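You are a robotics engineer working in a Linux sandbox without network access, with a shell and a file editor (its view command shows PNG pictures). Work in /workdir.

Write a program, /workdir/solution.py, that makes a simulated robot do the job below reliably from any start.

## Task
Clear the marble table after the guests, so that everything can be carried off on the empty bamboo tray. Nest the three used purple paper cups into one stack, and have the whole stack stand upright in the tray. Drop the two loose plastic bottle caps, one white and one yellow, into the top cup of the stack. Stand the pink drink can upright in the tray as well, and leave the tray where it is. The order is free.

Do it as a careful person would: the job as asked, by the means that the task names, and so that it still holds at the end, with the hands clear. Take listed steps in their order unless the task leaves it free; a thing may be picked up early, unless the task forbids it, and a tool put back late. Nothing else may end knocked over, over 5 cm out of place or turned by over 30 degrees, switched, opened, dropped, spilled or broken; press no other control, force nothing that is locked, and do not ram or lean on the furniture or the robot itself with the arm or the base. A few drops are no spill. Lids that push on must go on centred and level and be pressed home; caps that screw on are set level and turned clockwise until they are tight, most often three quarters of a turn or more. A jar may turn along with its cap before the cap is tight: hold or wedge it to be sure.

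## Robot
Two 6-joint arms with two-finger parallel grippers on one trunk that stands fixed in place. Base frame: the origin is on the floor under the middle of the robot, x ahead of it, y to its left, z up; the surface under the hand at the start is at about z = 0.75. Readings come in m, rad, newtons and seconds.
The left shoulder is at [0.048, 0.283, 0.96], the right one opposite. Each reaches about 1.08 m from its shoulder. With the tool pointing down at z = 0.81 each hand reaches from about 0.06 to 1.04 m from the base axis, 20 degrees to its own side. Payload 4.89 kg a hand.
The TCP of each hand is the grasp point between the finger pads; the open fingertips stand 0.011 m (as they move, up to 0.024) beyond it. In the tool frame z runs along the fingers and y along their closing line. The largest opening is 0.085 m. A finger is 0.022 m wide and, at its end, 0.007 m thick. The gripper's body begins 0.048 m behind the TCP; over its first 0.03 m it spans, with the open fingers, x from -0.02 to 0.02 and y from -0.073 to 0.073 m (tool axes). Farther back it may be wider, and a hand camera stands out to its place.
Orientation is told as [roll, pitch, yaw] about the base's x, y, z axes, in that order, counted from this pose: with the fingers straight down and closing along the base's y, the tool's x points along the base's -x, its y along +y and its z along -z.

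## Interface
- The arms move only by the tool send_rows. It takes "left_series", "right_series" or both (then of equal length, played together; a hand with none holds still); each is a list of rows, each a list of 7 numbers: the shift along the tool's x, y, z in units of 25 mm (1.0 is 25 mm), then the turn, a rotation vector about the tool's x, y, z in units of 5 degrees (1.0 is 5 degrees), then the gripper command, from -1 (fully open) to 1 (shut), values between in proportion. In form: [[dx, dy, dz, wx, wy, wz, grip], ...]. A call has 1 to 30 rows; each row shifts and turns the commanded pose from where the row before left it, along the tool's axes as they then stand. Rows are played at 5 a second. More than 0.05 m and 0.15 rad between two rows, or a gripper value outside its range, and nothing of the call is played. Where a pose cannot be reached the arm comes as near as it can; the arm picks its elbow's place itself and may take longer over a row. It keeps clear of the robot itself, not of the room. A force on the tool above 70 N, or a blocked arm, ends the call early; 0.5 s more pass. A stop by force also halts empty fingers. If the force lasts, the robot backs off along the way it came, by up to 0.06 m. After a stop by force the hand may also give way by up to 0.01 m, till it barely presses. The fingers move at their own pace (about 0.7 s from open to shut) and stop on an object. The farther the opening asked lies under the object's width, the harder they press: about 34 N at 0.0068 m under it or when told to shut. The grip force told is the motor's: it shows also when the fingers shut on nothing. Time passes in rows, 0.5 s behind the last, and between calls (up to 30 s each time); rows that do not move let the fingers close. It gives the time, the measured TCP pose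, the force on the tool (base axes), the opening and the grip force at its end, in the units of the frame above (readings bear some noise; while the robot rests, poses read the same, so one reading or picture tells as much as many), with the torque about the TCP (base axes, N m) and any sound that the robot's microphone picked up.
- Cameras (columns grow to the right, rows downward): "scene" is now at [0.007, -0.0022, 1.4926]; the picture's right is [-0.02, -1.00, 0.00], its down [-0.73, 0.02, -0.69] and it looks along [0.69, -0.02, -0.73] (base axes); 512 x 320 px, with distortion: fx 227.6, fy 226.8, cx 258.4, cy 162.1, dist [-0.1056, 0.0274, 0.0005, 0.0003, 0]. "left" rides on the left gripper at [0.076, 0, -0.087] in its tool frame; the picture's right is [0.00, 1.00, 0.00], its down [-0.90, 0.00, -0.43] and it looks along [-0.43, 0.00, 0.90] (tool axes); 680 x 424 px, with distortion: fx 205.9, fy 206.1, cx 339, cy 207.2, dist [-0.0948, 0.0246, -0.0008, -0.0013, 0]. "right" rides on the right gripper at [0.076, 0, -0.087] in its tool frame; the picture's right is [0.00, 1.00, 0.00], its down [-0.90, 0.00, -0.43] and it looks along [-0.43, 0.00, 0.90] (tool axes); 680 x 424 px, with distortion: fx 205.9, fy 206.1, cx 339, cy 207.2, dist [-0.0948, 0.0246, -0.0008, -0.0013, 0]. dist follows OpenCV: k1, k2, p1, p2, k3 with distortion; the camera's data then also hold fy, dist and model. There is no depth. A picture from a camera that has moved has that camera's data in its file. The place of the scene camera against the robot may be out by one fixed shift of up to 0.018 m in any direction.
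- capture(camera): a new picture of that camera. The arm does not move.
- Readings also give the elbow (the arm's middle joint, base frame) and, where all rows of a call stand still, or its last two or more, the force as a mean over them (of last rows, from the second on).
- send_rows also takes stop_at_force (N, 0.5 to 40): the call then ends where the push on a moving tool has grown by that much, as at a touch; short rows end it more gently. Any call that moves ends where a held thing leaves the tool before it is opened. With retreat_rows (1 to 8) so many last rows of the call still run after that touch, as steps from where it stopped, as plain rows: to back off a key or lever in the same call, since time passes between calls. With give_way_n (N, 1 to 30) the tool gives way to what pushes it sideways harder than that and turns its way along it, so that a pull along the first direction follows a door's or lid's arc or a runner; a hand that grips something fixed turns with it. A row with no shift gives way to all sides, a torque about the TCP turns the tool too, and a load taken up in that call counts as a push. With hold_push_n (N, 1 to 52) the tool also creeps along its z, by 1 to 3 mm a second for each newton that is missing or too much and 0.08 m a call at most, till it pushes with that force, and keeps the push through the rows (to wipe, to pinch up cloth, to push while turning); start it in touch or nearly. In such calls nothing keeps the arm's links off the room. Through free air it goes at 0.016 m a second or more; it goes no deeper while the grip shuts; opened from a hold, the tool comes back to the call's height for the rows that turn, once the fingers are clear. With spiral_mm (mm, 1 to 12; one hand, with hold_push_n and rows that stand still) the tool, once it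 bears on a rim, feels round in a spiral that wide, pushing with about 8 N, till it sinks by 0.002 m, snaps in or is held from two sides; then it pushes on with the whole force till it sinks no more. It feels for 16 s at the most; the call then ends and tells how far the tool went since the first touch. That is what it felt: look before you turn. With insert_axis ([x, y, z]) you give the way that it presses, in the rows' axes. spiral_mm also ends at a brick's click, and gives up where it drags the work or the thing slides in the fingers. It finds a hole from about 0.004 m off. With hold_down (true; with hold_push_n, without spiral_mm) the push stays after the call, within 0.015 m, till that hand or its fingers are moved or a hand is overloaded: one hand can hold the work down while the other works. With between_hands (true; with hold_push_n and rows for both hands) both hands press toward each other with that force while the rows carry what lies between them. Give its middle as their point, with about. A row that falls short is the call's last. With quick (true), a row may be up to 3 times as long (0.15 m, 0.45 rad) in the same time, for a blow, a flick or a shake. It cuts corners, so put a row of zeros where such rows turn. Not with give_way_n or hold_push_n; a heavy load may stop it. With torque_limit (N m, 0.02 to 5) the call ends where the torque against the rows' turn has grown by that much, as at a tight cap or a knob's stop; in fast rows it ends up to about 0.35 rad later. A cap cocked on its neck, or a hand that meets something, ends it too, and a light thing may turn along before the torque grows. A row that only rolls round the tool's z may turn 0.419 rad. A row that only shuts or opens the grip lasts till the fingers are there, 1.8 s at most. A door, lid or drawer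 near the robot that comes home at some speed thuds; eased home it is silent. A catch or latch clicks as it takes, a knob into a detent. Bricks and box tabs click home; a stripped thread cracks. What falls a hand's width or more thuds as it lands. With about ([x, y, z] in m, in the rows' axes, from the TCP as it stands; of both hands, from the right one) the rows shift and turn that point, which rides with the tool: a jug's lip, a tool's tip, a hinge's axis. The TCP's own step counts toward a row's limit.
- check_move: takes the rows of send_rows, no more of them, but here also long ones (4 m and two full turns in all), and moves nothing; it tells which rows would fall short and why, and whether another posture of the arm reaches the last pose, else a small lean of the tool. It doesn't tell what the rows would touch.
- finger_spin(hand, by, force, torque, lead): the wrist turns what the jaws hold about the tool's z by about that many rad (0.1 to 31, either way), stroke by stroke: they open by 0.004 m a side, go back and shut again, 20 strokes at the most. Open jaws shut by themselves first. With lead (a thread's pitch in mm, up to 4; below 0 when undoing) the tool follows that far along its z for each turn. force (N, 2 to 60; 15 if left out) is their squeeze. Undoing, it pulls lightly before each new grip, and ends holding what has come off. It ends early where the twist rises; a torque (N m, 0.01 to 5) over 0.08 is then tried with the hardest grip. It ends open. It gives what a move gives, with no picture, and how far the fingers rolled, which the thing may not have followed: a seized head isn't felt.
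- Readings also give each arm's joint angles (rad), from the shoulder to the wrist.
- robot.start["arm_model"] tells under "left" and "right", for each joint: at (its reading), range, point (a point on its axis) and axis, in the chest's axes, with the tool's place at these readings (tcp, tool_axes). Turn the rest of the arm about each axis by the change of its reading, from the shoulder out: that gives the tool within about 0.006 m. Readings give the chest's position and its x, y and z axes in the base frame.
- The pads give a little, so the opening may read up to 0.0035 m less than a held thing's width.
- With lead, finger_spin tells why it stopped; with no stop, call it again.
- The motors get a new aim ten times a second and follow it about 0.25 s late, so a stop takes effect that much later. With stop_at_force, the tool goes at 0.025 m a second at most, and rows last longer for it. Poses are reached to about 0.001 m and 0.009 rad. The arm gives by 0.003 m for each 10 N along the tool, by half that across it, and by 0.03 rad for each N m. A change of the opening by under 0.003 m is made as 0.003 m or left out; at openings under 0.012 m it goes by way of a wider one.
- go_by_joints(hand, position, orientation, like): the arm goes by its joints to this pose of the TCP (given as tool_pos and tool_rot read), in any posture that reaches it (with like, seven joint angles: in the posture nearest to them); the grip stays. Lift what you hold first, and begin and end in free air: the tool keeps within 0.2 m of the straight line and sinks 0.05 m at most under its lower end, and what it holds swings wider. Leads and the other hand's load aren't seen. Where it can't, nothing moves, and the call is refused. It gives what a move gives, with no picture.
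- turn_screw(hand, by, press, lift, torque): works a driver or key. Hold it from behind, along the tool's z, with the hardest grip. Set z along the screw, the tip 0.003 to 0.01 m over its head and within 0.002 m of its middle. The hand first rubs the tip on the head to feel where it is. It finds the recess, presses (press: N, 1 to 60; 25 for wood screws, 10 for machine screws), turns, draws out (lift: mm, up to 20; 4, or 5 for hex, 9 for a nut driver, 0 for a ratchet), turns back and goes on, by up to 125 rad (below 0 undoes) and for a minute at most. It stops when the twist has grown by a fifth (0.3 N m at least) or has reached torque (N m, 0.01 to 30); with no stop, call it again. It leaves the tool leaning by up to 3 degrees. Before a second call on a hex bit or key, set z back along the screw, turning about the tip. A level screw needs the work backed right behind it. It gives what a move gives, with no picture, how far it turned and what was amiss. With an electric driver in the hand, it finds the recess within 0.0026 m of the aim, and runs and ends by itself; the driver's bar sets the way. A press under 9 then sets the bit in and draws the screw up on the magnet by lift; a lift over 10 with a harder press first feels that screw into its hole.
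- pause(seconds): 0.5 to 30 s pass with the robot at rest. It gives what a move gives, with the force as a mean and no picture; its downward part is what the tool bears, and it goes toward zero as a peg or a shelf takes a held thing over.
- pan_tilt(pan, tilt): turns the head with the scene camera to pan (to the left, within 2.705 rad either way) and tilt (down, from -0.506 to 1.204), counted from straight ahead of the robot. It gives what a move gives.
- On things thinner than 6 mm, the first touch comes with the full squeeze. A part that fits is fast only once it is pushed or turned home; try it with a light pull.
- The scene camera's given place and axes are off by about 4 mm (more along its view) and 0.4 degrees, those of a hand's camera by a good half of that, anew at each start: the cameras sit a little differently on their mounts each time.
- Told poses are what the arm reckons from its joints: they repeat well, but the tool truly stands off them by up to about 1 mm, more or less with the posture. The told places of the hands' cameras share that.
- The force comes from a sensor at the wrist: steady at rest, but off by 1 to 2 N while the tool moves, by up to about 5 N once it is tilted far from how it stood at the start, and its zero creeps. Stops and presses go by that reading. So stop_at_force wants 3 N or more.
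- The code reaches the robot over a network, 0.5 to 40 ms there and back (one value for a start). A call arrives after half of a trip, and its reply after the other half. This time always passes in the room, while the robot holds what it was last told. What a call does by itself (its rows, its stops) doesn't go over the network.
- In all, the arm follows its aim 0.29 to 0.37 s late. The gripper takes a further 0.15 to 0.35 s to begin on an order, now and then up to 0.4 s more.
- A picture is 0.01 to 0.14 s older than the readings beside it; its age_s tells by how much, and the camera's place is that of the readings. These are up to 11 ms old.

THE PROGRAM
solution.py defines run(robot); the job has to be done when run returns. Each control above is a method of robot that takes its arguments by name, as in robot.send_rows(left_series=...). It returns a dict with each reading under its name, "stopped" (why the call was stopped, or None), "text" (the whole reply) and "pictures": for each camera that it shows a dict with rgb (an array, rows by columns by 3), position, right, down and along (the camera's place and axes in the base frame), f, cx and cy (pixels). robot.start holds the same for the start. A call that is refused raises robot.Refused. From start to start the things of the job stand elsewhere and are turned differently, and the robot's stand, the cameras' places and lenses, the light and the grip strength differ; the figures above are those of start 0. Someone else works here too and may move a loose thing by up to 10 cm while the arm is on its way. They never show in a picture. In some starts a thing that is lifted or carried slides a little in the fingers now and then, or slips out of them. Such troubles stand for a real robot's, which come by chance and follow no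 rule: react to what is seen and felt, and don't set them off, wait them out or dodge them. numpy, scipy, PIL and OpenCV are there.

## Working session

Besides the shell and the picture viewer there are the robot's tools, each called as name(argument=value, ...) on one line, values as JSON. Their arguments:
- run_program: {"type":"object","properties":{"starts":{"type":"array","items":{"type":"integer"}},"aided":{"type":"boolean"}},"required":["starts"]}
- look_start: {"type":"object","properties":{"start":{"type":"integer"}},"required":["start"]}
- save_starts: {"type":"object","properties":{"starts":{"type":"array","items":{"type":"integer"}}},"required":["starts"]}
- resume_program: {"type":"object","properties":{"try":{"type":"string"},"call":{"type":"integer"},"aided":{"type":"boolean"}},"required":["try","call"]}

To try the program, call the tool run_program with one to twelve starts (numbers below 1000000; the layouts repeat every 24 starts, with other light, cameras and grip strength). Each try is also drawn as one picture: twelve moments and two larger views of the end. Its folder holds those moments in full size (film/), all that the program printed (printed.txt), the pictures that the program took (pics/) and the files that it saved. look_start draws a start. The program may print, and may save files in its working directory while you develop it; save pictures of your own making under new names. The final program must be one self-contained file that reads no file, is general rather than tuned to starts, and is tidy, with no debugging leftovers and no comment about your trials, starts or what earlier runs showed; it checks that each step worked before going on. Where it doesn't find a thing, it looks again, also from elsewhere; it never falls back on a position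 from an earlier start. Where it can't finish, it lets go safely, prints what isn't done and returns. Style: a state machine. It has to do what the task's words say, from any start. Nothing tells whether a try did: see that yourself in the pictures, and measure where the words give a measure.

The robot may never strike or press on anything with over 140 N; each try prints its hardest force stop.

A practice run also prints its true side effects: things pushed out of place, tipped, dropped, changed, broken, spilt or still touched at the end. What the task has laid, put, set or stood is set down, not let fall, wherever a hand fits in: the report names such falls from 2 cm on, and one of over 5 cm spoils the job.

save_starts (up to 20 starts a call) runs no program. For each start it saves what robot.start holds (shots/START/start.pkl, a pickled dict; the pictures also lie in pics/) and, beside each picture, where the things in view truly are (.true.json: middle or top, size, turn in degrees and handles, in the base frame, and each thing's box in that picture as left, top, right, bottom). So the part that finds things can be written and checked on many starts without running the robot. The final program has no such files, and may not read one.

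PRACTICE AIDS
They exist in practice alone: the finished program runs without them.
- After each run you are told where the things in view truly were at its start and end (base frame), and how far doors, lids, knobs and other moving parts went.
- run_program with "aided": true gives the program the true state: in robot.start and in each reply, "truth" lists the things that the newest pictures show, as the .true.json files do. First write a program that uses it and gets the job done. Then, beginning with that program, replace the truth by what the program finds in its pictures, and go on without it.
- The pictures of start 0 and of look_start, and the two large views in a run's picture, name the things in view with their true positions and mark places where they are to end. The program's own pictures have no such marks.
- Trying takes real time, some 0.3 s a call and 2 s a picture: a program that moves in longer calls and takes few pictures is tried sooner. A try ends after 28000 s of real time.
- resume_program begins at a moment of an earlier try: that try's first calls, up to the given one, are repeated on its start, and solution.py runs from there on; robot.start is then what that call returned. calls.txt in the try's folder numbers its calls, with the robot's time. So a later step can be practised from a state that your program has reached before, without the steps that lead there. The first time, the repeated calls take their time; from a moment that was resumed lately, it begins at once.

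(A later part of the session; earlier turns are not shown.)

```bash
cd /workdir && cat src/40_plan.py
```

```text
# --------------------------------------------------------------------------- planning

SPINS = np.radians(np.arange(0, 360, 15))
PLENTY = 0.03
ENOUGH = 0.003
PINCH_DEPTH = 0.027
CARRY_HEIGHT = 0.048


@dataclass(eq=False)
class Grip:
    """A way to hold a thing: the tool's pose in the thing's frame, and the way back in the tool's frame."""
    hold: np.ndarray
    back: np.ndarray
    opening: float
    width: float
    flipped: bool = False
    cost: float = 0.0

    @property
    def clear(self):
        return self.hold @ pose(self.back)

    @property
    def bite(self):
        """How far the fingertips reach down a cup's wall from its rim."""
        tips = np.array([(x, 0, fingertip(self.width)) for x in (-0.011, 0.011)])
        return CUP_HEIGHT - apply(self.hold, tips)[:, 2].min()


@dataclass(eq=False)
class Goal:
    """Where a thing is to be let go, from how far above it gets there, and what it goes into."""
    thing: Thing
    hover: float
    room: float = PLENTY
    into: Thing = None


def frames(thing, spins):
    """Frames with z along the thing's axis, spun about it."""
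    if thing.axis[2] > 0.9:
        axes = shortest_turn(UP, thing.axis)
    else:
        level = unit(np.cross(UP, thing.axis))
        axes = np.stack([np.cross(level, thing.axis), level, thing.axis], -1)
    return pose(thing.foot, axes @ turn(UP, spins))


def rim_grips(pitches):
    """One finger inside the cup and one outside, both lying along its sloping wall."""
    grips = []
    for side, pitch in itertools.product((-1, 1), np.radians(pitches)):
        axes = turn((1, 0, 0), side * np.radians(8)) @ tool_axes(0, pitch)
        depth = (PINCH_DEPTH - 0.011 * abs(np.sin(pitch))) / np.cos(pitch)
        position = (0, -side * CUP_MOUTH, CUP_HEIGHT) - axes[:, 2] * (fingertip(0.005) - depth)
        back = -0.055 * tool_axes(0, pitch)[:, 2] @ axes
        grips.append(Grip(pose(position, axes), back, 0.034, 0.0055, cost=0.03 * abs(pitch)))
    return grips


def side_grips(flipped=True):
    """Round the lowest cup of a stack, where it is narrow enough for the fingers."""
    grips = []
    for pitch, level, width, cost in ((82, 0.058, 0.0712, 0.0), (88, 0.068, 0.073, 0.004)):
        axes = tool_axes(0, np.radians(pitch)) @ turn(UP, np.pi)
        grips.append(Grip(pose((-0.002, 0, level), axes), -0.075 * UP, FULL_GAP, width, flipped, cost))
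    return grips


def can_grips():
    return [Grip(pose((0, 0, level), tool_axes(0, np.radians(pitch))), -0.07 * UP, FULL_GAP, 0.0655, cost=cost)
            for pitch, level, cost in ((55, 0.086, 0.0), (35, 0.088, 0.004))]


def cap_grips():
    grips = []
    for pitch in np.radians((0, 25)):
        axes = tool_axes(0, pitch)
        tips = (0, 0, 0.0025 + 0.011 * np.sin(pitch)) + 0.003 * np.sin(pitch) * axes[:, 2] * (1, 0, 0)
        position = tips - fingertip(2 * CAP_RADIUS) * axes[:, 2]
        grips.append(Grip(pose(position, axes), 0.045 * UP @ axes, 0.068, 0.0405, cost=0.03 * pitch))
    return grips


def foot_grips(thing):
    """Round the foot of a thing that lies, leaning away from its top, to draw it out of a tight place."""
    return [Grip(pose((0, 0, 0.024), tool_axes(0, pitch) @ turn(UP, roll)), -0.075 * UP, FULL_GAP,
                 2 * thing.radius(0.024) - 0.0005, cost=0.01)
            for pitch, roll in itertools.product(np.radians((97, 125)), (0, np.pi))]


def grips_for(thing):
    if thing.kind == "cap":
        return cap_grips()
    if thing.kind == "can":
        return can_grips() + (foot_grips(thing) if thing.lying else [])
    if thing.lying:
        return side_grips(flipped=False) + foot_grips(thing) + rim_grips((-40, 40) if thing.count == 1 else ())
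    return side_grips() if thing.count > 1 else rim_grips((0,))


def place_balls(poses, balls):
    centres = apply(poses, balls[:, :3])
    return np.concatenate([centres, np.broadcast_to(balls[:, 3:], centres.shape[:-1] + (1,))], -1)


def clearance(balls, obstacles):
    gaps = [np.min(obstacle.distance(balls[..., :3]) - balls[..., 3], axis=-1) for obstacle in obstacles]
    return np.min(gaps + [np.full(balls.shape[:-2], PLENTY)], axis=0)


def margin(arm, poses, flipped, gap, obstacles, load=None):
    """How much room each pose leaves, in metres: to the end of reach and joints, the table and obstacles."""
    joints, spare, arm_balls = arm.solve(poses, flipped)
    balls = np.concatenate([place_balls(poses, gripper_balls(gap)), arm_balls], -2)
    heights = balls[..., 2] - balls[..., 3] - TABLE_Z
    angles = np.min([np.min(joints - arm.limits[:, 0], -1), np.min(arm.limits[:, 1] - joints, -1) - 0.05,
                     np.abs(np.sin(joints[..., 4])) - 0.4, 2.65 - joints[..., 2], joints[..., 1] + 0.7], 0)
    return np.min([2 * (spare - 0.003), 0.1 * angles, clearance(balls, obstacles),
                   np.min(heights + np.where(balls[..., 3] < 0.01, PLENTY, 0), -1),
                   np.min(balls[..., :-8, 0] - balls[..., :-8, 3], -1) - 0.12,
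                   clearance(place_balls(poses, load), obstacles) if load is not None else spare + PLENTY], 0)


def path_margin(arm, path, flipped, gap, obstacles, load=None):
    """The least margin along a path; a tight start is allowed as long as it gets no tighter."""
    if np.abs(np.diff(arm.solve(path, flipped)[0], axis=0)).max() > 0.6:
        return -1.0
    margins = margin(arm, path, flipped, gap, obstacles, load)
    margins[:np.argmax(np.diff(margins) < -0.001) if (np.diff(margins) < -0.001).any() else -1] = PLENTY
    return margins.min()


def others(obstacles, *left_out):
    return [obstacle for obstacle in obstacles if obstacle not in left_out]


def level_jaws(thing, poses):
    """Which tool poses do not put a finger under a thing that lies."""
    return np.abs(poses[..., 2, 1]) < (0.2 if thing.lying else 2.0)


def pick_margins(arm, thing, grip, obstacles):
    held = frames(thing, SPINS)
    before = held @ grip.clear
    poses = np.stack([held @ grip.hold, before, shifted(before, 0.08 * UP), shifted(held @ grip.hold, 0.05 * UP)])
    margins = margin(arm, poses, grip.flipped, grip.opening, others(obstacles, thing)).min(0)
    return np.where(level_jaws(thing, poses[0]), margins, -1.0)


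def release_poses(grip, goals):
    """Tool poses at, above and withdrawn from each goal, for all spins: (3, goals, spins, 4, 4)."""
    held = np.stack([frames(goal.thing, SPINS) for goal in goals])
    hover = np.array([goal.hover for goal in goals])[:, None, None] * UP
    return np.stack([held @ grip.hold, shifted(held @ grip.hold, hover), held @ grip.clear])


def release_margins(arm, grip, goals, obstacles):
    around = others(obstacles, *(goal.into for goal in goals))
    poses = release_poses(grip, goals)
    margins = margin(arm, poses, grip.flipped, grip.opening, around).min(0)
    margins = np.where(level_jaws(goals[0].thing, poses[0]), margins, -1.0)
    rooms = np.array([goal.room for goal in goals])[:, None]
    return np.minimum(margins, rooms) + 0.1 * (margins + rooms - 2 * PLENTY)


def best_first(options, work_out, most):
    """The best (score, plan) among options (promise, ...), or None.

    `work_out` turns an option into (loss, plan) or None. It is called only while an option can still win.
    """
    best = None
    for promise, *option in sorted(options, key=lambda option: -option[0])[:most]:
        if best and promise < best[0] + 0.001:
            break
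        found = work_out(*option)
        if found and (not best or promise + found[0] > best[0]):
            best = (promise + found[0], found[1])
    return best


def way_out(thing, obstacles):
    """The level shift that draws a thing away from the taller things which it touches or nearly does."""
    close = [other for other in obstacles
             if isinstance(other, Thing) and other.kind != "cap" and clearance(thing.balls(), [other]) < 0.015]
    points = thing.balls()[:, :3]
    ways = [unit((points[np.argmin(other.distance(points))] - other.middle) * (1, 1, 0)) for other in close]
    return 0.03 * unit(sum(ways, np.zeros(3)))


def carry_route(arm, grip, thing, first, last, obstacles):
    """Score and legs of a way from one frame of the held thing to another, as low over the table as is clear."""
    load = thing.moved(np.linalg.inv(grip.hold) @ np.linalg.inv(first)).balls()
    way = (last - first)[:3, 3] * (1, 1, 0)
    aside = np.cross(UP, unit(way))
    inland = aside @ (np.mean([obstacle.middle for obstacle in obstacles], axis=0) - first[:3, 3])
    clear_off = way_out(thing, obstacles)
    height = 0.11 if thing.lying else CARRY_HEIGHT if np.linalg.norm(way) > 0.03 else 0.025
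    lowest = max(TABLE_Z + height, first[2, 3])

    def work_out(level, detour):
        corners = list(blend(first, last, (0, 0.5, 1, 1)))
        corners[0][:3, 3] += clear_off
        corners[1][:3, 3] += detour * aside
        if last[2, 3] > level + 0.02 and np.linalg.norm(way) > 0.1:
            corners[2][:2, 3] += (0.125 * unit((corners[1 if detour else 0] - last)[:3, 3] * (1, 1, 0)))[:2]
        if not detour:
            corners[1] = blend(corners[0], corners[2], [0.5])[0]
        for corner in corners[:3]:
            corner[2, 3] = level
        corners[3] = corners[2].copy()
        corners[3][2, 3] = max(level, last[2, 3])
        legs = [[first, corners[0]], corners[:3], corners[2:], [corners[3], last]]
        legs = [trace(leg) for leg in legs if max(separation(leg[0], leg[-1])) > 0.001]
        path = np.concatenate([[first], *legs, [last]]) @ grip.hold
        room = path_margin(arm, path, grip.flipped, grip.width, obstacles, load)
        return (min(room - 0.016, 0), legs) if room > ENOUGH else None

    options = [(-0.12 * rise - 0.02 * abs(detour) - 0.003 * (detour * inland < 0), lowest + rise, detour)
               for rise, detour in itertools.product((0, 0.1, 0.17), (0, 0.1, -0.1, 0.2, -0.2))]
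    return best_first(options, work_out, len(options))


def free_route(hand, goal, obstacles):
    """A path for the empty hand: up as far as needed, across by the joints, and down to the goal."""
    arm, flipped, best = hand.arm, hand.flipped, (-np.inf, None)
    for rise, fall in sorted(itertools.product((0, 0.08, 0.16, 0.28), repeat=2), key=sum):
        first, last = shifted(hand.aim, rise * UP), shifted(goal, fall * UP)
        (start, end), spare, _ = arm.solve(np.stack([first, last]), flipped)
        if spare.min() < 0:
            continue
        middle = arm.forward(np.linspace(start, end, 2 + int(np.abs(end - start).max() / 0.04)))
        legs = [trace([hand.aim, first])] * (rise > 0) + [middle] + [trace([last, goal])] * (fall > 0)
        room = path_margin(arm, np.concatenate(legs), flipped, FULL_GAP, obstacles)
        if room > best[0] + 0.002:
            best = (room, legs)
        if room > PLENTY - 0.002:
            break
    if best[0] < -0.01:
        raise Setback(f"the {hand.name} hand has no clear way")
    return best[1]


def plan_release(arm, grip, thing, first, goals, obstacles):
    """Score, goal and route for a thing that is held at the frame `first`; the route ends above the goal."""
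    if not goals:
        return None
    margins = release_margins(arm, grip, goals, obstacles)
    joints = arm.solve(release_poses(grip, goals)[1], grip.flipped)[0]
    scores = margins - 0.003 * np.abs(joints - arm.solve(first @ grip.hold, grip.flipped)[0]).max(-1)

    def work_out(goal, spin):
        last = shifted(frames(goal.thing, spin), goal.hover * UP)
        route = carry_route(arm, grip, thing, first, last, obstacles)
        return route and (route[0], (goal, route[1]))

    options = [(scores[i, j] - scores.max(), goals[i], SPINS[j]) for i, j in np.argwhere(margins > 0)]
    return best_first(options, work_out, 10)


def plan_pick(hands, thing, goals_for, obstacles, luck):
    """Hand, grip and spin of the roomiest way to bring a thing to a goal. `luck` varies it after setbacks."""
    options = []
    rest = others(obstacles, thing)
    for grip in grips_for(thing):
        goals = goals_for(grip)
        for hand in hands:
            picks = pick_margins(hand.arm, thing, grip, obstacles)
            if not goals or picks.max() < ENOUGH:
                continue
            margins = np.minimum(picks, release_margins(hand.arm, grip, goals, rest).max())
            joints = hand.arm.solve(frames(thing, SPINS) @ grip.hold, grip.flipped)[0]
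            effort = 0.002 * (np.abs(joints[:, 5]) + 2 * np.abs(np.cos(joints[:, 4])) + 2 * np.abs(joints[:, 0]))
            scores = margins + 0.1 * picks - effort - grip.cost + luck(len(SPINS))
            options += [(scores[i], hand, grip, SPINS[i], goals) for i in np.argsort(-scores)[:4] if margins[i] > 0]

    def work_out(hand, grip, spin, goals):
        release = plan_release(hand.arm, grip, thing, frames(thing, spin), goals, rest)
        return release and (release[0], (hand, grip, spin))

    best = best_first(options, work_out, 12)


def nest_goals(stack, grip):
    """A cup is let go in a stack when the outer fingertip is just above the stack's rim."""
    sunk = CUP_HEIGHT - max(grip.bite + 0.0025, NEST_PITCH + 0.005)
    return [Goal(Thing("cup", stack.top - sunk * UP), sunk + 0.035, into=stack)]


def drop_goals(stack):
    """A cap is let go just over the stack's mouth, leaning where the arm needs that to reach."""
    goals = []
    for lean, heading in [(0, 0)] + list(itertools.product((0.45, 0.8), (-0.5, 0.5))):
        axis = -tool_axes(heading, lean)[:, 2]
        cap = Thing("cap", stack.top + (0.008 + 0.02 * lean) * UP, axis)
        goals.append(Goal(cap, 0.02, PLENTY - 0.015 * lean, stack))
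    return goals


def standing_goals(thing, feet, hover, rooms, obstacles):
    neighbours = [obstacle for obstacle in others(obstacles, thing) if isinstance(obstacle, Thing)]
    goals = []
    for foot, room in zip(feet, rooms):
        there = replace(thing, foot=foot, axis=UP)
        goals.append(Goal(there, hover, min(room, clearance(there.balls(), neighbours))))
    return [goal for goal in goals if goal.room > 0.006]


def tray_goals(thing, tray, obstacles):
    """Places on the tray's floor, each with its room to the walls and to what stands there."""
    feet = apply(tray.frame, np.mgrid[-0.09:0.091:0.01, -0.05:0.051:0.01, TRAY_FLOOR:1].reshape(3, -1).T)
    hover = TABLE_Z + CARRY_HEIGHT - TRAY_FLOOR
    return standing_goals(thing, feet, hover, tray.inside(feet) - thing.radius(0.02), obstacles)


def table_goals(thing, places, tray, obstacles):
    """Free ones among places that are known to be on the table, the earlier ones preferred."""
    feet = np.reshape([(*place[:2], TABLE_Z) for place in places], (-1, 3))
    rooms = np.minimum(np.abs(tray.inside(feet)) - TRAY_WALL - thing.radius(0.02), np.linspace(PLENTY, 0.015, len(feet)))
    feet[tray.inside(feet) > 0, 2] = TRAY_FLOOR
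    return standing_goals(thing, feet, 0.025, rooms, obstacles)


def lying_goals(thing, places, tray, obstacles):
    """Roomy places to lay a thing down with its top toward the robot or to a side, as it is easy to stand up."""
    goals = []
    for place, heading in itertools.product(places, np.radians((180, 100, -100))):
        spin = heading - np.arctan2(thing.axis[1], thing.axis[0])
        there = resting(nudged(thing, *(place - thing.middle)[:2], spin), tray)
        goals.append(Goal(there, 0.025, clearance(there.balls() + (0, 0, 0, 0.025), others(obstacles, thing))))
    return [goal for goal in goals if goal.room > 0.006]


def leave_room(goals, hands, place, tray):
    """Lower the room of the can's goals to what they leave for bringing the stack in from a place afterwards."""
    stack = Thing("cup", np.r_[place[:2], TABLE_Z], extra=2 * NEST_PITCH)
    spots = tray_goals(stack, tray, [])
    cup_balls = np.stack([spot.thing.balls() for spot in spots])
    margins, balls = [], []
    for hand, grip in itertools.product(hands, side_grips()):
        pick = pick_margins(hand.arm, stack, grip, [tray]).max()
        scores = np.minimum(release_margins(hand.arm, grip, spots, [tray]), pick) - grip.cost
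        poses = release_poses(grip, spots)
        for which, spin in itertools.chain(*(zip(range(len(spots)), np.argsort(-scores)[:, k]) for k in range(2))):
            if scores[which, spin] > 0:
                margins.append(scores[which, spin])
                gripper = place_balls(poses[::2, which, spin], gripper_balls(FULL_GAP)).reshape(-1, 4)
                balls.append(np.concatenate([gripper, cup_balls[which]]))
    if not margins:
        return goals
    margins, balls = np.array(margins), np.array(balls)
    return [replace(goal, room=min(goal.room, np.minimum(margins, clearance(balls, [goal.thing])).max()))
            for goal in goals]
```

```bash
cd /workdir && cat src/50_outline.py
```

```text
# --------------------------------------------------------------------------- outlines

# Kinds of edge: weights on the step in red, green and blue from outside to inside, and on its size.
# They are scaled so that a clear edge answers with about 1 once the marble reads mid grey.
MARBLE_GREY = 90.0
LIGHT = np.array([1, 1, 1, 0]) / 110
PURPLE = np.array([0.5, -1, 0.5, 0]) / 7 - LIGHT / 2
PINK = np.array([1, -1.5, 0.5, 0]) / 16
YELLOW = np.array([0.5, 0.5, -1, 0]) / 35
CHANGE = np.array([0, 0, 0, 1]) / 45

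RIM_ROLL = 0.0015
GOLD_BANDS = (0.1288, 0.1345)


@dataclass
class Outline:
    """Points where edges should be seen, the way out of the thing there, and the kind of edge."""
    points: np.ndarray
    outward: np.ndarray
    kinds: np.ndarray
    shown: np.ndarray

    @staticmethod
    def join(parts):
        spread = [(points, outward, np.broadcast_to(kind, (len(points), 4)), np.broadcast_to(shown, len(points)))
                  for points, outward, kind, shown in parts]
        return Outline(*map(np.concatenate, zip(*spread)))


class Circle:
    """A circle round a thing's axis, as seen from the eye."""

    def __init__(self, thing, level, radius, eye, count, taper=0.0):
        radial = ring(0, thing.axis, 1, count)
        self.points = thing.foot + level * thing.axis + radius * radial
        sight = unit(eye - self.points)
        self.above = sight @ thing.axis
        self.facing = dot(sight, radial) - taper * self.above
        self.upward = unit(cross(sight, cross(thing.axis, radial)))
        self.outward = -np.sign(self.above)[:, None] * self.upward


def flanks(thing, levels, radii, eye, count):
    """The two lines where a conical wall turns away from the eye, and whether there are any."""
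    taper = (radii[1] - radii[0]) / (levels[1] - levels[0])
    offset = eye - thing.foot
    along = offset @ thing.axis
    toward = offset - along * thing.axis
    cosine = (radii[0] + (along - levels[0]) * taper) / max(np.linalg.norm(toward), 1e-6)
    limited = np.clip(cosine, -1, 1)
    sides = np.repeat([[-1.0], [1.0]], count, axis=0)
    radial = limited * unit(toward) + sides * np.sqrt(1 - limited ** 2) * cross(thing.axis, unit(toward))
    points = (thing.foot + np.tile(np.linspace(*levels, count), 2)[:, None] * thing.axis
              + np.tile(np.linspace(*radii, count), 2)[:, None] * radial)
    return points, radial, abs(cosine) < 0.9


def cup_outline(cup, eye):
    def past_rims(points):
        clear = np.ones(len(points), bool)
        for level in (CUP_HEIGHT, cup.height):
            centre = cup.foot + level * cup.axis
            share = ((centre - points) @ cup.axis) / ((eye - points) @ cup.axis + 1e-9)
            crossing = points + share[:, None] * (eye - points)
            clear &= (share < 0) | (share > 1) | (np.linalg.norm(crossing - centre, axis=1) > CUP_RIM + 0.003)
        return clear

    taper = (CUP_MOUTH - CUP_FOOT) / CUP_HEIGHT
    top = Circle(cup, cup.height - RIM_ROLL, CUP_RIM - RIM_ROLL, eye, 48)
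    from_above = top.above > 0.08
    apart = (cup.count == 1) | (top.facing < 0.05) | (top.facing > 0.5)
    parts = [(top.points + RIM_ROLL * top.outward, top.outward, LIGHT, from_above & apart),
             (top.points + RIM_ROLL * top.upward, top.upward, LIGHT, (top.above < -0.08) & (top.facing > 0.15))]
    low = Circle(cup, CUP_HEIGHT - RIM_ROLL, CUP_RIM - RIM_ROLL, eye, 40)
    parts.append((low.points - RIM_ROLL * low.upward, -low.upward, LIGHT,
                  (low.facing > 0.15) & ((cup.count > 1) | ~from_above.any())))
    points, outward, shown = flanks(cup, (0.008, 0.14), np.array([0.008, 0.14]) * taper + CUP_FOOT, eye, 12)
    parts.append((points, outward, PURPLE, shown & past_rims(points)))
    foot = Circle(cup, 0.001, CUP_FOOT, eye, 20, taper)
    parts.append((foot.points, foot.outward, PURPLE, (foot.facing * foot.above > 0.03) & past_rims(foot.points)))
    close = np.linalg.norm(eye - cup.top) < 0.16
    for level, side in zip(GOLD_BANDS, (-1, 1)):
        band = Circle(cup, level, CUP_FOOT + level * taper, eye, 32, taper)
        parts.append((band.points, side * band.upward, 2 * YELLOW, close & (band.facing > 0.45) & past_rims(band.points)))
    return Outline.join(parts)


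def can_outline(can, eye):
    points, outward, shown = flanks(can, (0.012, 0.098), (CAN_RADIUS, CAN_RADIUS), eye, 12)
    foot = Circle(can, 0.009, CAN_RADIUS - 0.002, eye, 24)
    shoulder = Circle(can, 0.102, CAN_RADIUS - 0.0005, eye, 32)
    neck = Circle(can, 0.1105, 0.0275, eye, 32)
    return Outline.join([
        (points, outward, 0.6 * PINK + CHANGE, shown),
        (foot.points, foot.outward, PINK, foot.facing * foot.above > 0.05),
        (shoulder.points, shoulder.outward, PINK, (shoulder.above > 0.5) & (np.abs(shoulder.facing) < 0.35)),
        (neck.points, neck.upward, PINK, (neck.facing > -0.25 * neck.above ** 2) & (neck.above > -0.3))])


def cap_outline(cap, eye):
    top, foot = (Circle(cap, level, CAP_RADIUS - 0.001, eye, 28) for level in (CAP_HEIGHT, 0.001))
    if cap.colour == "white":
        return Outline.join([(top.points, top.outward, 1.3 * LIGHT, True)])
    return Outline.join([(top.points, top.outward, YELLOW, top.facing < 0.1),
                         (foot.points, foot.outward, YELLOW, foot.facing > 0.1)])


def tray_outline(tray):
    parts = []
    shares = np.linspace(-0.92, 0.92, 18)[:, None]
    half = np.r_[TRAY_INNER + TRAY_WALL, 0]
    for way in np.array([(1.0, 0, 0), (-1, 0, 0), (0, 1, 0), (0, -1, 0)]):
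        points = apply(tray.frame, (way + shares * cross(UP, way)) * half + TRAY_TOP * UP)
        parts.append((points, np.tile(tray.frame[:3, :3] @ way, (len(points), 1)), 0.6 * YELLOW + 0.5 * LIGHT, True))
    return Outline.join(parts)


def outline_of(model, eye):
    if isinstance(model, Tray):
        return tray_outline(model)
    return {"cup": cup_outline, "can": can_outline, "cap": cap_outline}[model.kind](model, eye)


# --------------------------------------------------------------------------- pictures

def lookup(image, pixels):
    """Bilinear samples of an image at an array of pixels of any shape."""
    flat = pixels.reshape(-1, 2).astype(np.float32)
    padded = np.pad(flat, ((0, 512 - len(flat) % 512), (0, 0))).reshape(-1, 512, 2)
    values = cv2.remap(image, padded, None, cv2.INTER_LINEAR, borderMode=cv2.BORDER_REPLICATE)
    return values.reshape(-1, *image.shape[2:])[:len(flat)].reshape(pixels.shape[:-1] + image.shape[2:])


@dataclass(eq=False)
class View:
    """One picture with its camera. `mount` corrects the camera's told pose; `hidden` masks the gripper."""
    name: str
    rgb: np.ndarray
    told: np.ndarray
    focal: np.ndarray
    centre: np.ndarray
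    dist: np.ndarray
    hidden: np.ndarray
    mount: np.ndarray

    def __post_init__(self):
        self.camera = self.told @ nudge(self.mount, np.eye(4))
        self.eye = self.camera[:3, 3]

    def project(self, points):
        local = (points - self.eye) @ self.camera[:3, :3]
        x, y = np.moveaxis(np.clip(local[..., :2] / np.maximum(local[..., 2:], 1e-3), -3, 3), -1, 0)
        k1, k2, p1, p2, k3 = self.dist
        r2 = x * x + y * y
        gain = 1 + r2 * (k1 + r2 * (k2 + r2 * k3))
        return self.centre + self.focal * np.stack([x * gain + 2 * p1 * x * y + p2 * (r2 + 2 * x * x),
                                                    y * gain + p1 * (r2 + 2 * y * y) + 2 * p2 * x * y], -1)

    def shows(self, pixels):
        return lookup(self.hidden, pixels) == 0

    def hide_gripper(self, tool, gap):
        tip, half = fingertip(gap), gap / 2
        pad = [*itertools.product((-0.011, 0.011), (half, half + 0.007), (tip, tip - 0.04))]
        links = [*itertools.product((-0.014, 0.014), (half, half + 0.016), (tip - 0.043,)),
                 *itertools.product((-0.016, 0.016), (half + 0.024,), (tip - 0.062,)),
                 *itertools.product((-0.018, 0.018), (0.008, 0.066), (-0.072,))]
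        palm = [*itertools.product((-0.02, 0.02), (-0.02, 0.02), (-0.055,)),
                *itertools.product((-0.03, 0.03), (-0.04, 0.04), (-0.076,))]
        for corners, side in itertools.product((pad, links, palm), (-1, 1)):
            pixels = self.project(apply(tool, np.array(corners) * (1, side, 1)))
            hull = cv2.convexHull(np.round(pixels).astype(np.int32))
            cv2.fillConvexPoly(self.hidden, hull, 255)
            cv2.polylines(self.hidden, [hull], True, 255, 11)

    def hide_balls(self, balls):
        depths = (balls[:, :3] - self.eye) @ self.camera[:3, 2]
        for pixel, radius, depth in zip(self.project(balls[:, :3]), balls[:, 3], depths):
            if depth > 0.15:
                cv2.circle(self.hidden, np.round(pixel).astype(int).tolist(), int(self.focal[0] * radius / depth) + 2, 255, -1)


def make_view(name, picture, mount):
    axes = Rotation.from_matrix(np.stack([picture[key] for key in ("right", "down", "along")], -1)).as_matrix()
    rgb = cv2.GaussianBlur(np.asarray(picture["rgb"], np.float32), (0, 0), 0.6)
    hidden = np.pad(np.zeros(np.array(rgb.shape[:2]) - 6, np.uint8), 3, constant_values=255)
    return View(name, rgb, pose(picture["position"], axes), np.array([picture["f"], picture.get("fy", picture["f"])]),
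                np.array([picture["cx"], picture["cy"]]), np.array(picture.get("dist", np.zeros(5))), hidden, mount)


# --------------------------------------------------------------------------- fitting outlines to pictures

def edge_answer(view, pixels, step, kinds):
    change = lookup(view.rgb, pixels - step) - lookup(view.rgb, pixels + step)
    return dot(change, kinds[..., :3]) + kinds[..., 3] * np.linalg.norm(change, axis=-1)


def visible(model, view, blockers=()):
    """The outline, and which of its points the view shows past the gripper and other things."""
    outline = outline_of(model, view.eye)
    shown = outline.shown & view.shows(view.project(outline.points))
    rays = outline.points[:, None] + unit(view.eye - outline.points)[:, None] * np.arange(0.006, 0.4, 0.012)[:, None]
    for blocker in blockers:
        shown &= blocker.distance(rays).min(1) > 0.002
    return outline, shown


class Edges:
    """The best edge in the picture near each visible point of an outline."""

    def __init__(self, model, view, reach, blockers=()):
        outline, self.shown = visible(model, view, blockers)
        points, kinds = outline.points[self.shown], outline.kinds[self.shown]
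        pixels = view.project(points)
        away = view.project(points + 0.001 * outline.outward[self.shown]) - pixels
        self.normals = unit(away)
        self.reach = np.clip(reach * view.focal[0] / np.linalg.norm(points - view.eye, axis=1), 2.0, 40.0)
        shares = np.linspace(-1, 1, 41)
        line = pixels[:, None] + (self.reach[:, None] * shares)[..., None] * self.normals[:, None]
        step = np.maximum(self.reach / 20, 1.2)[:, None, None] * self.normals[:, None]
        answers = edge_answer(view, line, step, kinds[:, None]) * view.shows(line)
        best = np.argmax(np.sqrt(np.maximum(answers, 0)) * (1 - 0.3 * shares ** 2), axis=1)
        self.miss = shares[best]
        self.found = pixels + (self.reach * self.miss)[:, None] * self.normals
        lighting = np.clip(lookup(view.rgb, self.found).mean(-1) / MARBLE_GREY, 0.5, 1)
        self.strength = np.clip(answers[np.arange(len(best)), best] / lighting, 0, 1) * (np.abs(self.miss) < 1)

    def residuals(self, model, view):
        pixels = view.project(outline_of(model, view.eye).points[self.shown])
        return dot(pixels - self.found, self.normals)


def fit(build, spread, reaches, blockers=lambda index: ()):
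    """Parameters, each about zero with the given spread, for which the (model, view) pairs of `build` agree best."""
    spread = np.asarray(spread, float)
    values = np.zeros(len(spread))
    for reach in reaches:
        pairs = build(values * spread)
        edges = [Edges(model, view, reach, blockers(i)) for i, (model, view) in enumerate(pairs)]
        used = [i for i, edge in enumerate(edges) if edge.shown.any()]
        if not used:
            break

        def residuals(candidate):
            trial = build(candidate * spread)
            return np.concatenate([edges[i].residuals(*trial[i]) for i in used])

        base = residuals(values)
        slopes = np.stack([(residuals(values + nudge) - base) / 0.01 for nudge in 0.01 * np.eye(len(values))], 1)
        strength, width = (np.concatenate([getattr(edges[i], key) for i in used]) for key in ("strength", "reach"))
        change = np.zeros(len(values))
        for tolerance in (1.0, 0.5, 0.3, 0.25):
            weights = 0.3 * strength ** 2 / (1 + ((base + slopes @ change) / (tolerance * width)) ** 2) ** 2
            change = -np.linalg.solve(slopes.T * weights @ slopes + np.eye(len(values)), slopes.T * weights @ base + values)
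        values = values + change
    return values * spread


def weight(model, view):
    """How much a point of the model's outline counts in a view; far views tell less."""
    return min(0.5 / np.linalg.norm(model.middle - view.eye), 1.0)


def support(model, views, blockers=(), reach=0.004, expected=0):
    """The share of the visible outline that has a clear edge close by; little to see counts against it."""
    edges = [(Edges(model, view, reach, blockers), weight(model, view)) for view in views]
    votes = sum(share * np.sum(edge.strength * (1 - edge.miss ** 2)) for edge, share in edges)
    return votes / (max(sum(share * len(edge.miss) for edge, share in edges), expected) + 3)


def likeliest(known, guesses, views, **options):
    """The known pose or the guess that beats it, with its support; a guess further off needs a little more."""
    guesses = [known, *guesses]
    supports = np.array([support(guess, views, **options) for guess in guesses])
    best = np.argmax(supports - [min(6 * np.linalg.norm(guess.foot - known.foot), 0.08) for guess in guesses])
    return guesses[best], supports[best]


def lattice(reach, step, first=(1, 0, 0), second=(0, 1, 0)):
    """Shifts that fill a square, level unless two other directions are given."""
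    offsets = np.arange(-reach, reach + 1e-9, step)
    return np.array(list(itertools.product(offsets, offsets))) @ np.array([first, second])


def scan(models, views, shifts, width):
    """Try the models at all shifts and return each at its best one, the best first."""
    ranked = []
    for model in models:
        total, seen = np.zeros(len(shifts)), np.full(len(shifts), 10.0)
        for view in views:
            outline = outline_of(model, view.eye)
            points, outward, kinds = (part[outline.shown][::2] for part in (outline.points, outline.outward, outline.kinds))
            if len(points):
                pixels = view.project(points + shifts[:, None])
                away = view.project(points + width * outward) - view.project(points)
                shown = view.shows(pixels)
                answers = edge_answer(view, pixels, away + 0.7 * unit(away), kinds)
                total += np.sum(np.clip(answers, -0.3, 1) * shown, axis=1)
                seen += shown.sum(1)
        best = np.argmax(total / seen)
        ranked.append((total[best] / seen[best], model.moved(pose(shifts[best]))))
    return [model for _, model in sorted(ranked, key=lambda entry: -entry[0])]


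def nudge(values, frame):
    """The transform that shifts and turns by six values, given in a frame."""
    return frame @ pose(values[:3], Rotation.from_rotvec(values[3:]).as_matrix()) @ np.linalg.inv(frame)


def nudged(model, x, y, spin=0.0):
    """The model shifted over the table and turned about the vertical through its middle."""
    return model.moved(nudge((x, y, 0, 0, 0, spin), pose(model.middle)))


def settle(model, views, blockers=(), reaches=(0.008, 0.005, 0.003, 0.003)):
    """Fit something that rests on the table or the tray."""
    nested = getattr(model, "count", 1) > 1

    def candidate(values):
        moved = nudged(model, *values[:3])
        return replace(moved, extra=model.extra + values[3]) if nested else moved

    spread = (0.02, 0.02, 0.2, 0.003)[:3 + nested]
    return candidate(fit(lambda values: list(itertools.product([candidate(values)], views)), spread, reaches,
                         lambda index: blockers))


def loosen(thing, views, frame, spread, blockers=(), reaches=(0.006, 0.004, 0.003, 0.002, 0.002)):
    """Fit a thing that may have shifted and tilted in any way; the spread holds along the frame's axes."""
    values = fit(lambda values: list(itertools.product([thing.moved(nudge(values, frame))], views)), spread, reaches,
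                 lambda index: blockers)
    return thing.moved(nudge(values, frame))


def settle_held(thing, views, tool, gap, widely):
    """Fit a thing that may have slid or swung between the pads; returns it with its support.

    A wide search also tries large swings, and a cup that dangles from the fingertips by its rim.
    """
    by_rim = thing.kind == "cup" and thing.count == 1
    tip = tool @ pose((0, 0, fingertip(gap) - 0.003))

    def search(start, rolls, pitches, reach):
        swung = [start.moved(nudge((0, 0, 0, roll, pitch, 0), tip)) for roll in rolls for pitch in pitches]
        return scan(swung, views, lattice(reach, 0.003, tool[:3, 0], tool[:3, 2]), 0.0025)

    starts = [thing] + search(thing, (-0.2, 0, 0.2) if by_rim else (0,), np.arange(-0.6, 0.61, 0.12), 0.027)[:3]
    if widely and by_rim:
        to_tip = tip[:3, 3] - thing.top
        dangling = thing.moved(pose(to_tip - CUP_RIM * unit(to_tip - (to_tip @ thing.axis) * thing.axis)))
        starts += search(dangling, np.arange(-1.65, 1.66, 0.15), np.arange(-0.6, 0.61, 0.3), 0.009)[:6]
    elif widely:
        starts += search(thing, (0,), np.arange(-1.5, 1.51, 0.1), 0.045)[:6]
    spread = (0.005, 0.003, 0.005, 0.1, 0.1, 0.06) if by_rim else (0.005, 0.0015, 0.005, 0.03, 0.06, 0.03)
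    expected = 0.8 * sum(weight(thing, view) * visible(thing, view)[1].sum() for view in views)
    return likeliest(thing, [loosen(start, views, tip, spread) for start in starts], views, reach=0.002, expected=expected)
```

```bash
cd /workdir && cat src/55_finding.py
```

```text
# --------------------------------------------------------------------------- finding things

TABLE_GRID = np.moveaxis(np.mgrid[0.25:1.25:0.01, -0.6:0.75:0.01, TABLE_Z:1][..., 0], 0, -1)
CAP_COLOURS = ("white", "yellow")
SURE = 0.45

# Colours as log(red / green), log(blue / green) and a tolerance.
TINTS = {"cup": (0.38, 0.40, 0.16), "can": (0.40, 0.08, 0.11), "tray": (0.20, -0.68, 0.18),
         "white": (0.05, -0.12, 0.18), "yellow": (0.20, -1.55, 0.45)}


@dataclass
class World:
    things: list
    tray: Tray

    def all(self, kind):
        return [thing for thing in self.things if thing.kind == kind]

    @property
    def obstacles(self):
        return [*self.things, self.tray]


def tinted(logs, sort):
    red, blue, tolerance = TINTS[sort]
    off = logs[..., [0, 2]] - logs[..., 1:2] - (red, blue)
    return np.exp(-dot(off, off) / (2 * tolerance ** 2))


def cap_likeness(view, centres, colour, surround=0.031):
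    """How clearly the view shows a plain disc of a cap's size and colour round each centre, from 0 to 1."""
    pixels = view.project(centres[..., None, :] + np.r_[ring(0, UP, 0.009, 4), ring(0, UP, surround, 8)])
    logs = np.log(lookup(view.rgb, pixels) + 3)
    marks = logs @ ((0, 0, 1) if colour == "white" else (0, 1, -1))
    contrast = marks[..., :4].min(-1) - np.sort(marks[..., 4:], -1)[..., 5]
    return np.clip(contrast / 0.3 - 0.5, 0, 1) * tinted(logs[..., :4, :].mean(-2), colour) * view.shows(pixels[..., 0, :])


def likely_places(views, sort, count):
    """The places on the table where most views show the colour of a sort of thing."""
    votes = np.zeros(TABLE_GRID.shape[:2])
    if sort in CAP_COLOURS:
        votes += sum(cap_likeness(view, TABLE_GRID + CAP_HEIGHT * UP, sort) for view in views)
        least = 1.1 if sort == "white" else 0.6
    else:
        for view, level in itertools.product(views, (0.005, 0.025) if sort == "tray" else (0.02, 0.05, 0.09)):
            pixels = view.project(TABLE_GRID + level * UP)
            votes += tinted(np.log(lookup(view.rgb, pixels) + 3), sort) * view.shows(pixels)
        votes, least = cv2.GaussianBlur(votes, (0, 0), 5.0 if sort == "tray" else 1.7), 0.3
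    peaks = (votes == cv2.dilate(votes, np.ones((7, 7)))) & (votes > least)
    return TABLE_GRID[peaks][np.argsort(-votes[peaks])[:count]]


def resting(thing, tray):
    """The thing at the height of what it rests on."""
    floor = TRAY_FLOOR if tray.inside(thing.middle) > 0 else TABLE_Z
    height = 0 if thing.upright else thing.radius(0) * np.hypot(*thing.axis[:2])
    return replace(thing, foot=np.r_[thing.foot[:2], floor + height])


def postures(sort, place, lying, most):
    """The ways in which one thing of a sort, or a nest of up to `most`, may stand or lie at a place."""
    if sort in CAP_COLOURS:
        return [Thing("cap", place, colour=sort)]
    things = [Thing(sort, place, extra=extra) for extra in NEST_PITCH * np.arange(most)]
    if not lying:
        return things
    axis = unit(np.array([CUP_HEIGHT, 0, things[0].radius(CUP_HEIGHT) - things[0].radius(0)]))
    return [replace(thing, foot=place - 0.055 * heading, axis=heading)
            for thing in things for heading in turn(UP, SPINS) @ axis]


def overlap(a, b):
    """Whether two things would take up the same room."""
    return min(a.distance(b.balls()[:, :3]).min(), b.distance(a.balls()[:, :3]).min(), a.distance(b.middle)) < -0.004


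def find_tray(views, known, slack):
    """The tray where it was seen last if it is still there, else wherever it is; None if it is not seen."""
    blockers = known.things if known else ()
    trays = [settle(known.tray, views, blockers)] if known else []
    if not trays or support(trays[0], views, blockers, slack) < 0.7:
        for place in likely_places(views, "tray", 2):
            turned = scan([Tray(place[:2], yaw) for yaw in SPINS / 2], views, lattice(0.08, 0.01), 0.008)
            trays += [settle(tray, views, blockers, (0.015, 0.008, 0.004, 0.004)) for tray in turned[:4]]
    supports = [support(tray, views, blockers, slack) for tray in trays]
    return trays[np.argmax(supports)] if max(supports, default=0) > SURE else None


def guesses_for(sort, most, lying, views, tray, known, found):
    """Fitted things at the likely places and where such things were seen last."""
    places = list(likely_places(views, sort, 6 if sort == "cup" else 4))
    places += [thing.middle for thing in known if thing.kind == sort
               and all(np.linalg.norm((thing.middle - place)[:2]) > 0.02 for place in places)]
    reach, step, width = (0.01, 0.005, 0.003) if sort in CAP_COLOURS else (0.045, 0.0075, 0.005) if lying else (0.03, 0.005, 0.003)
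    guesses = []
    for place in places:
        if all(thing.distance(place + 0.03 * UP) > 0 for thing in found):
            models = [resting(model, tray) for model in postures(sort, place, lying, most)]
            models = scan(models, views, lattice(reach, step), width)
            guesses += [settle(resting(model, tray), views, found) for model in models[:2 + lying]]
    return guesses


def find_things(views, tray, wanted, known, slack):
    """The things of the wanted sorts that the views clearly show, and the sorts that are still missing."""
    found, missing = [], list(wanted)
    for lying in (False, True):
        sorts = sorted(set(missing) - set(CAP_COLOURS if lying else ()))
        guesses = [guess for sort in sorts
                   for guess in guesses_for(sort, missing.count(sort), lying, views, tray, known, found)]
        while True:
            guesses = [guess for guess in guesses if guess.count <= missing.count(guess.sort)
                       and not any(overlap(guess, thing) for thing in found)]
            supports = [support(guess, views, found, slack) - 0.25 * (guess.kind == "cap") for guess in guesses]
            if max(supports, default=0) < SURE:
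                break
            best = guesses[np.argmax(supports)]
            found.append(best)
            for _ in range(best.count):
                missing.remove(best.sort)
    return [settle(thing, views, others(found, thing), (0.004, 0.003)) for thing in found], missing


def track(model, views, blockers, reach):
    """A known thing where it is now, at most `reach` from where it was; None if it is not seen."""
    shifts = lattice(reach, 0.006)
    if isinstance(model, Thing):
        for blocker in blockers:
            shifts = shifts[blocker.distance(model.middle + shifts) > 0.01]
    starts = [model] + scan([model] if len(shifts) else [], views, shifts, 0.004)
    seen, certainty = likeliest(model, [settle(start, views, blockers) for start in starts], views, blockers=blockers)
    return seen if certainty > SURE else None


def top_cap(view, stack):
    """The colour of the cap that a view down into a stack shows as a bright disc on the dark bottom, or None."""
    centres = stack.foot + (stack.extra + 0.03) * stack.axis + lattice(0.01, 0.0025)
    pixels = view.project(centres[:, None] + np.r_[ring(0, UP, 0.009, 8), ring(0, UP, 0.025, 12)])
    logs = np.log(lookup(view.rgb, pixels) + 3)
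    contrast = np.percentile(logs[:, :8, 0], 25, axis=1) - np.median(logs[:, 8:, 0], axis=1)
    _, green, blue = np.median(logs[np.argmax(contrast), :8], axis=0)
    return None if contrast.max() < 0.2 else "yellow" if blue - green < -0.45 else "white"


class Eyes:
    """The three cameras, each with its colour balance and the correction of its mount."""

    def __init__(self, robot, hands):
        self.robot, self.hands = robot, hands
        self.mounts = {name: np.zeros(6) for name in (*HANDS, "scene")}
        self.gains = {}

    def look(self, name):
        view = make_view(name, self.robot.capture(camera=name)["pictures"][name], self.mounts[name])
        for hand in self.hands:
            if hand.name == name:
                view.hide_gripper(hand.pose, hand.gap)
            else:
                view.hide_balls(hand.balls)
        if name not in self.gains:
            pixels = view.project(np.array([0.7, 0.12, TABLE_Z]) + lattice(0.2, 0.01))
            marble = np.median(lookup(view.rgb, pixels)[view.shows(pixels)], axis=0)
            self.gains[name] = np.float32(MARBLE_GREY / np.maximum(marble, 5))
        view.rgb *= self.gains[name]
        return view

    def look_round(self):
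        return [self.look(name) for name in self.mounts]

    def calibrate(self, views, world):
        """Correct the mounts so that all views agree on where the things stand."""
        models = world.obstacles
        blockers = [others(world.things, model) for model in models]

        def adjust(names, mount_spread, place_spread, reaches):
            chosen = [view for view in views if view.name in names]

            def build(values):
                mounts = dict(zip(names, values[:6 * len(names)].reshape(-1, 6)))
                places = values[6 * len(names):].reshape(-1, 3) if place_spread else np.zeros((len(models), 3))
                return list(itertools.product([nudged(model, *place) for model, place in zip(models, places)],
                                              [replace(view, mount=mounts[view.name]) for view in chosen]))

            spread = np.r_[np.tile(np.repeat(mount_spread, 3), len(names)), np.tile(place_spread, len(models))]
            pairs = build(fit(build, spread, reaches, lambda index: blockers[index // len(chosen)]))
            self.mounts.update({view.name: view.mount for _, view in pairs})
            return [model for model, _ in pairs[::len(chosen)]]

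        models = adjust(HANDS, (0.002, 0.003), (0.01, 0.01, 0.05), (0.008, 0.005, 0.003, 0.003))
        adjust(("scene",), (0.012, 0.008), (), (0.025, 0.015, 0.008, 0.005, 0.003))
```

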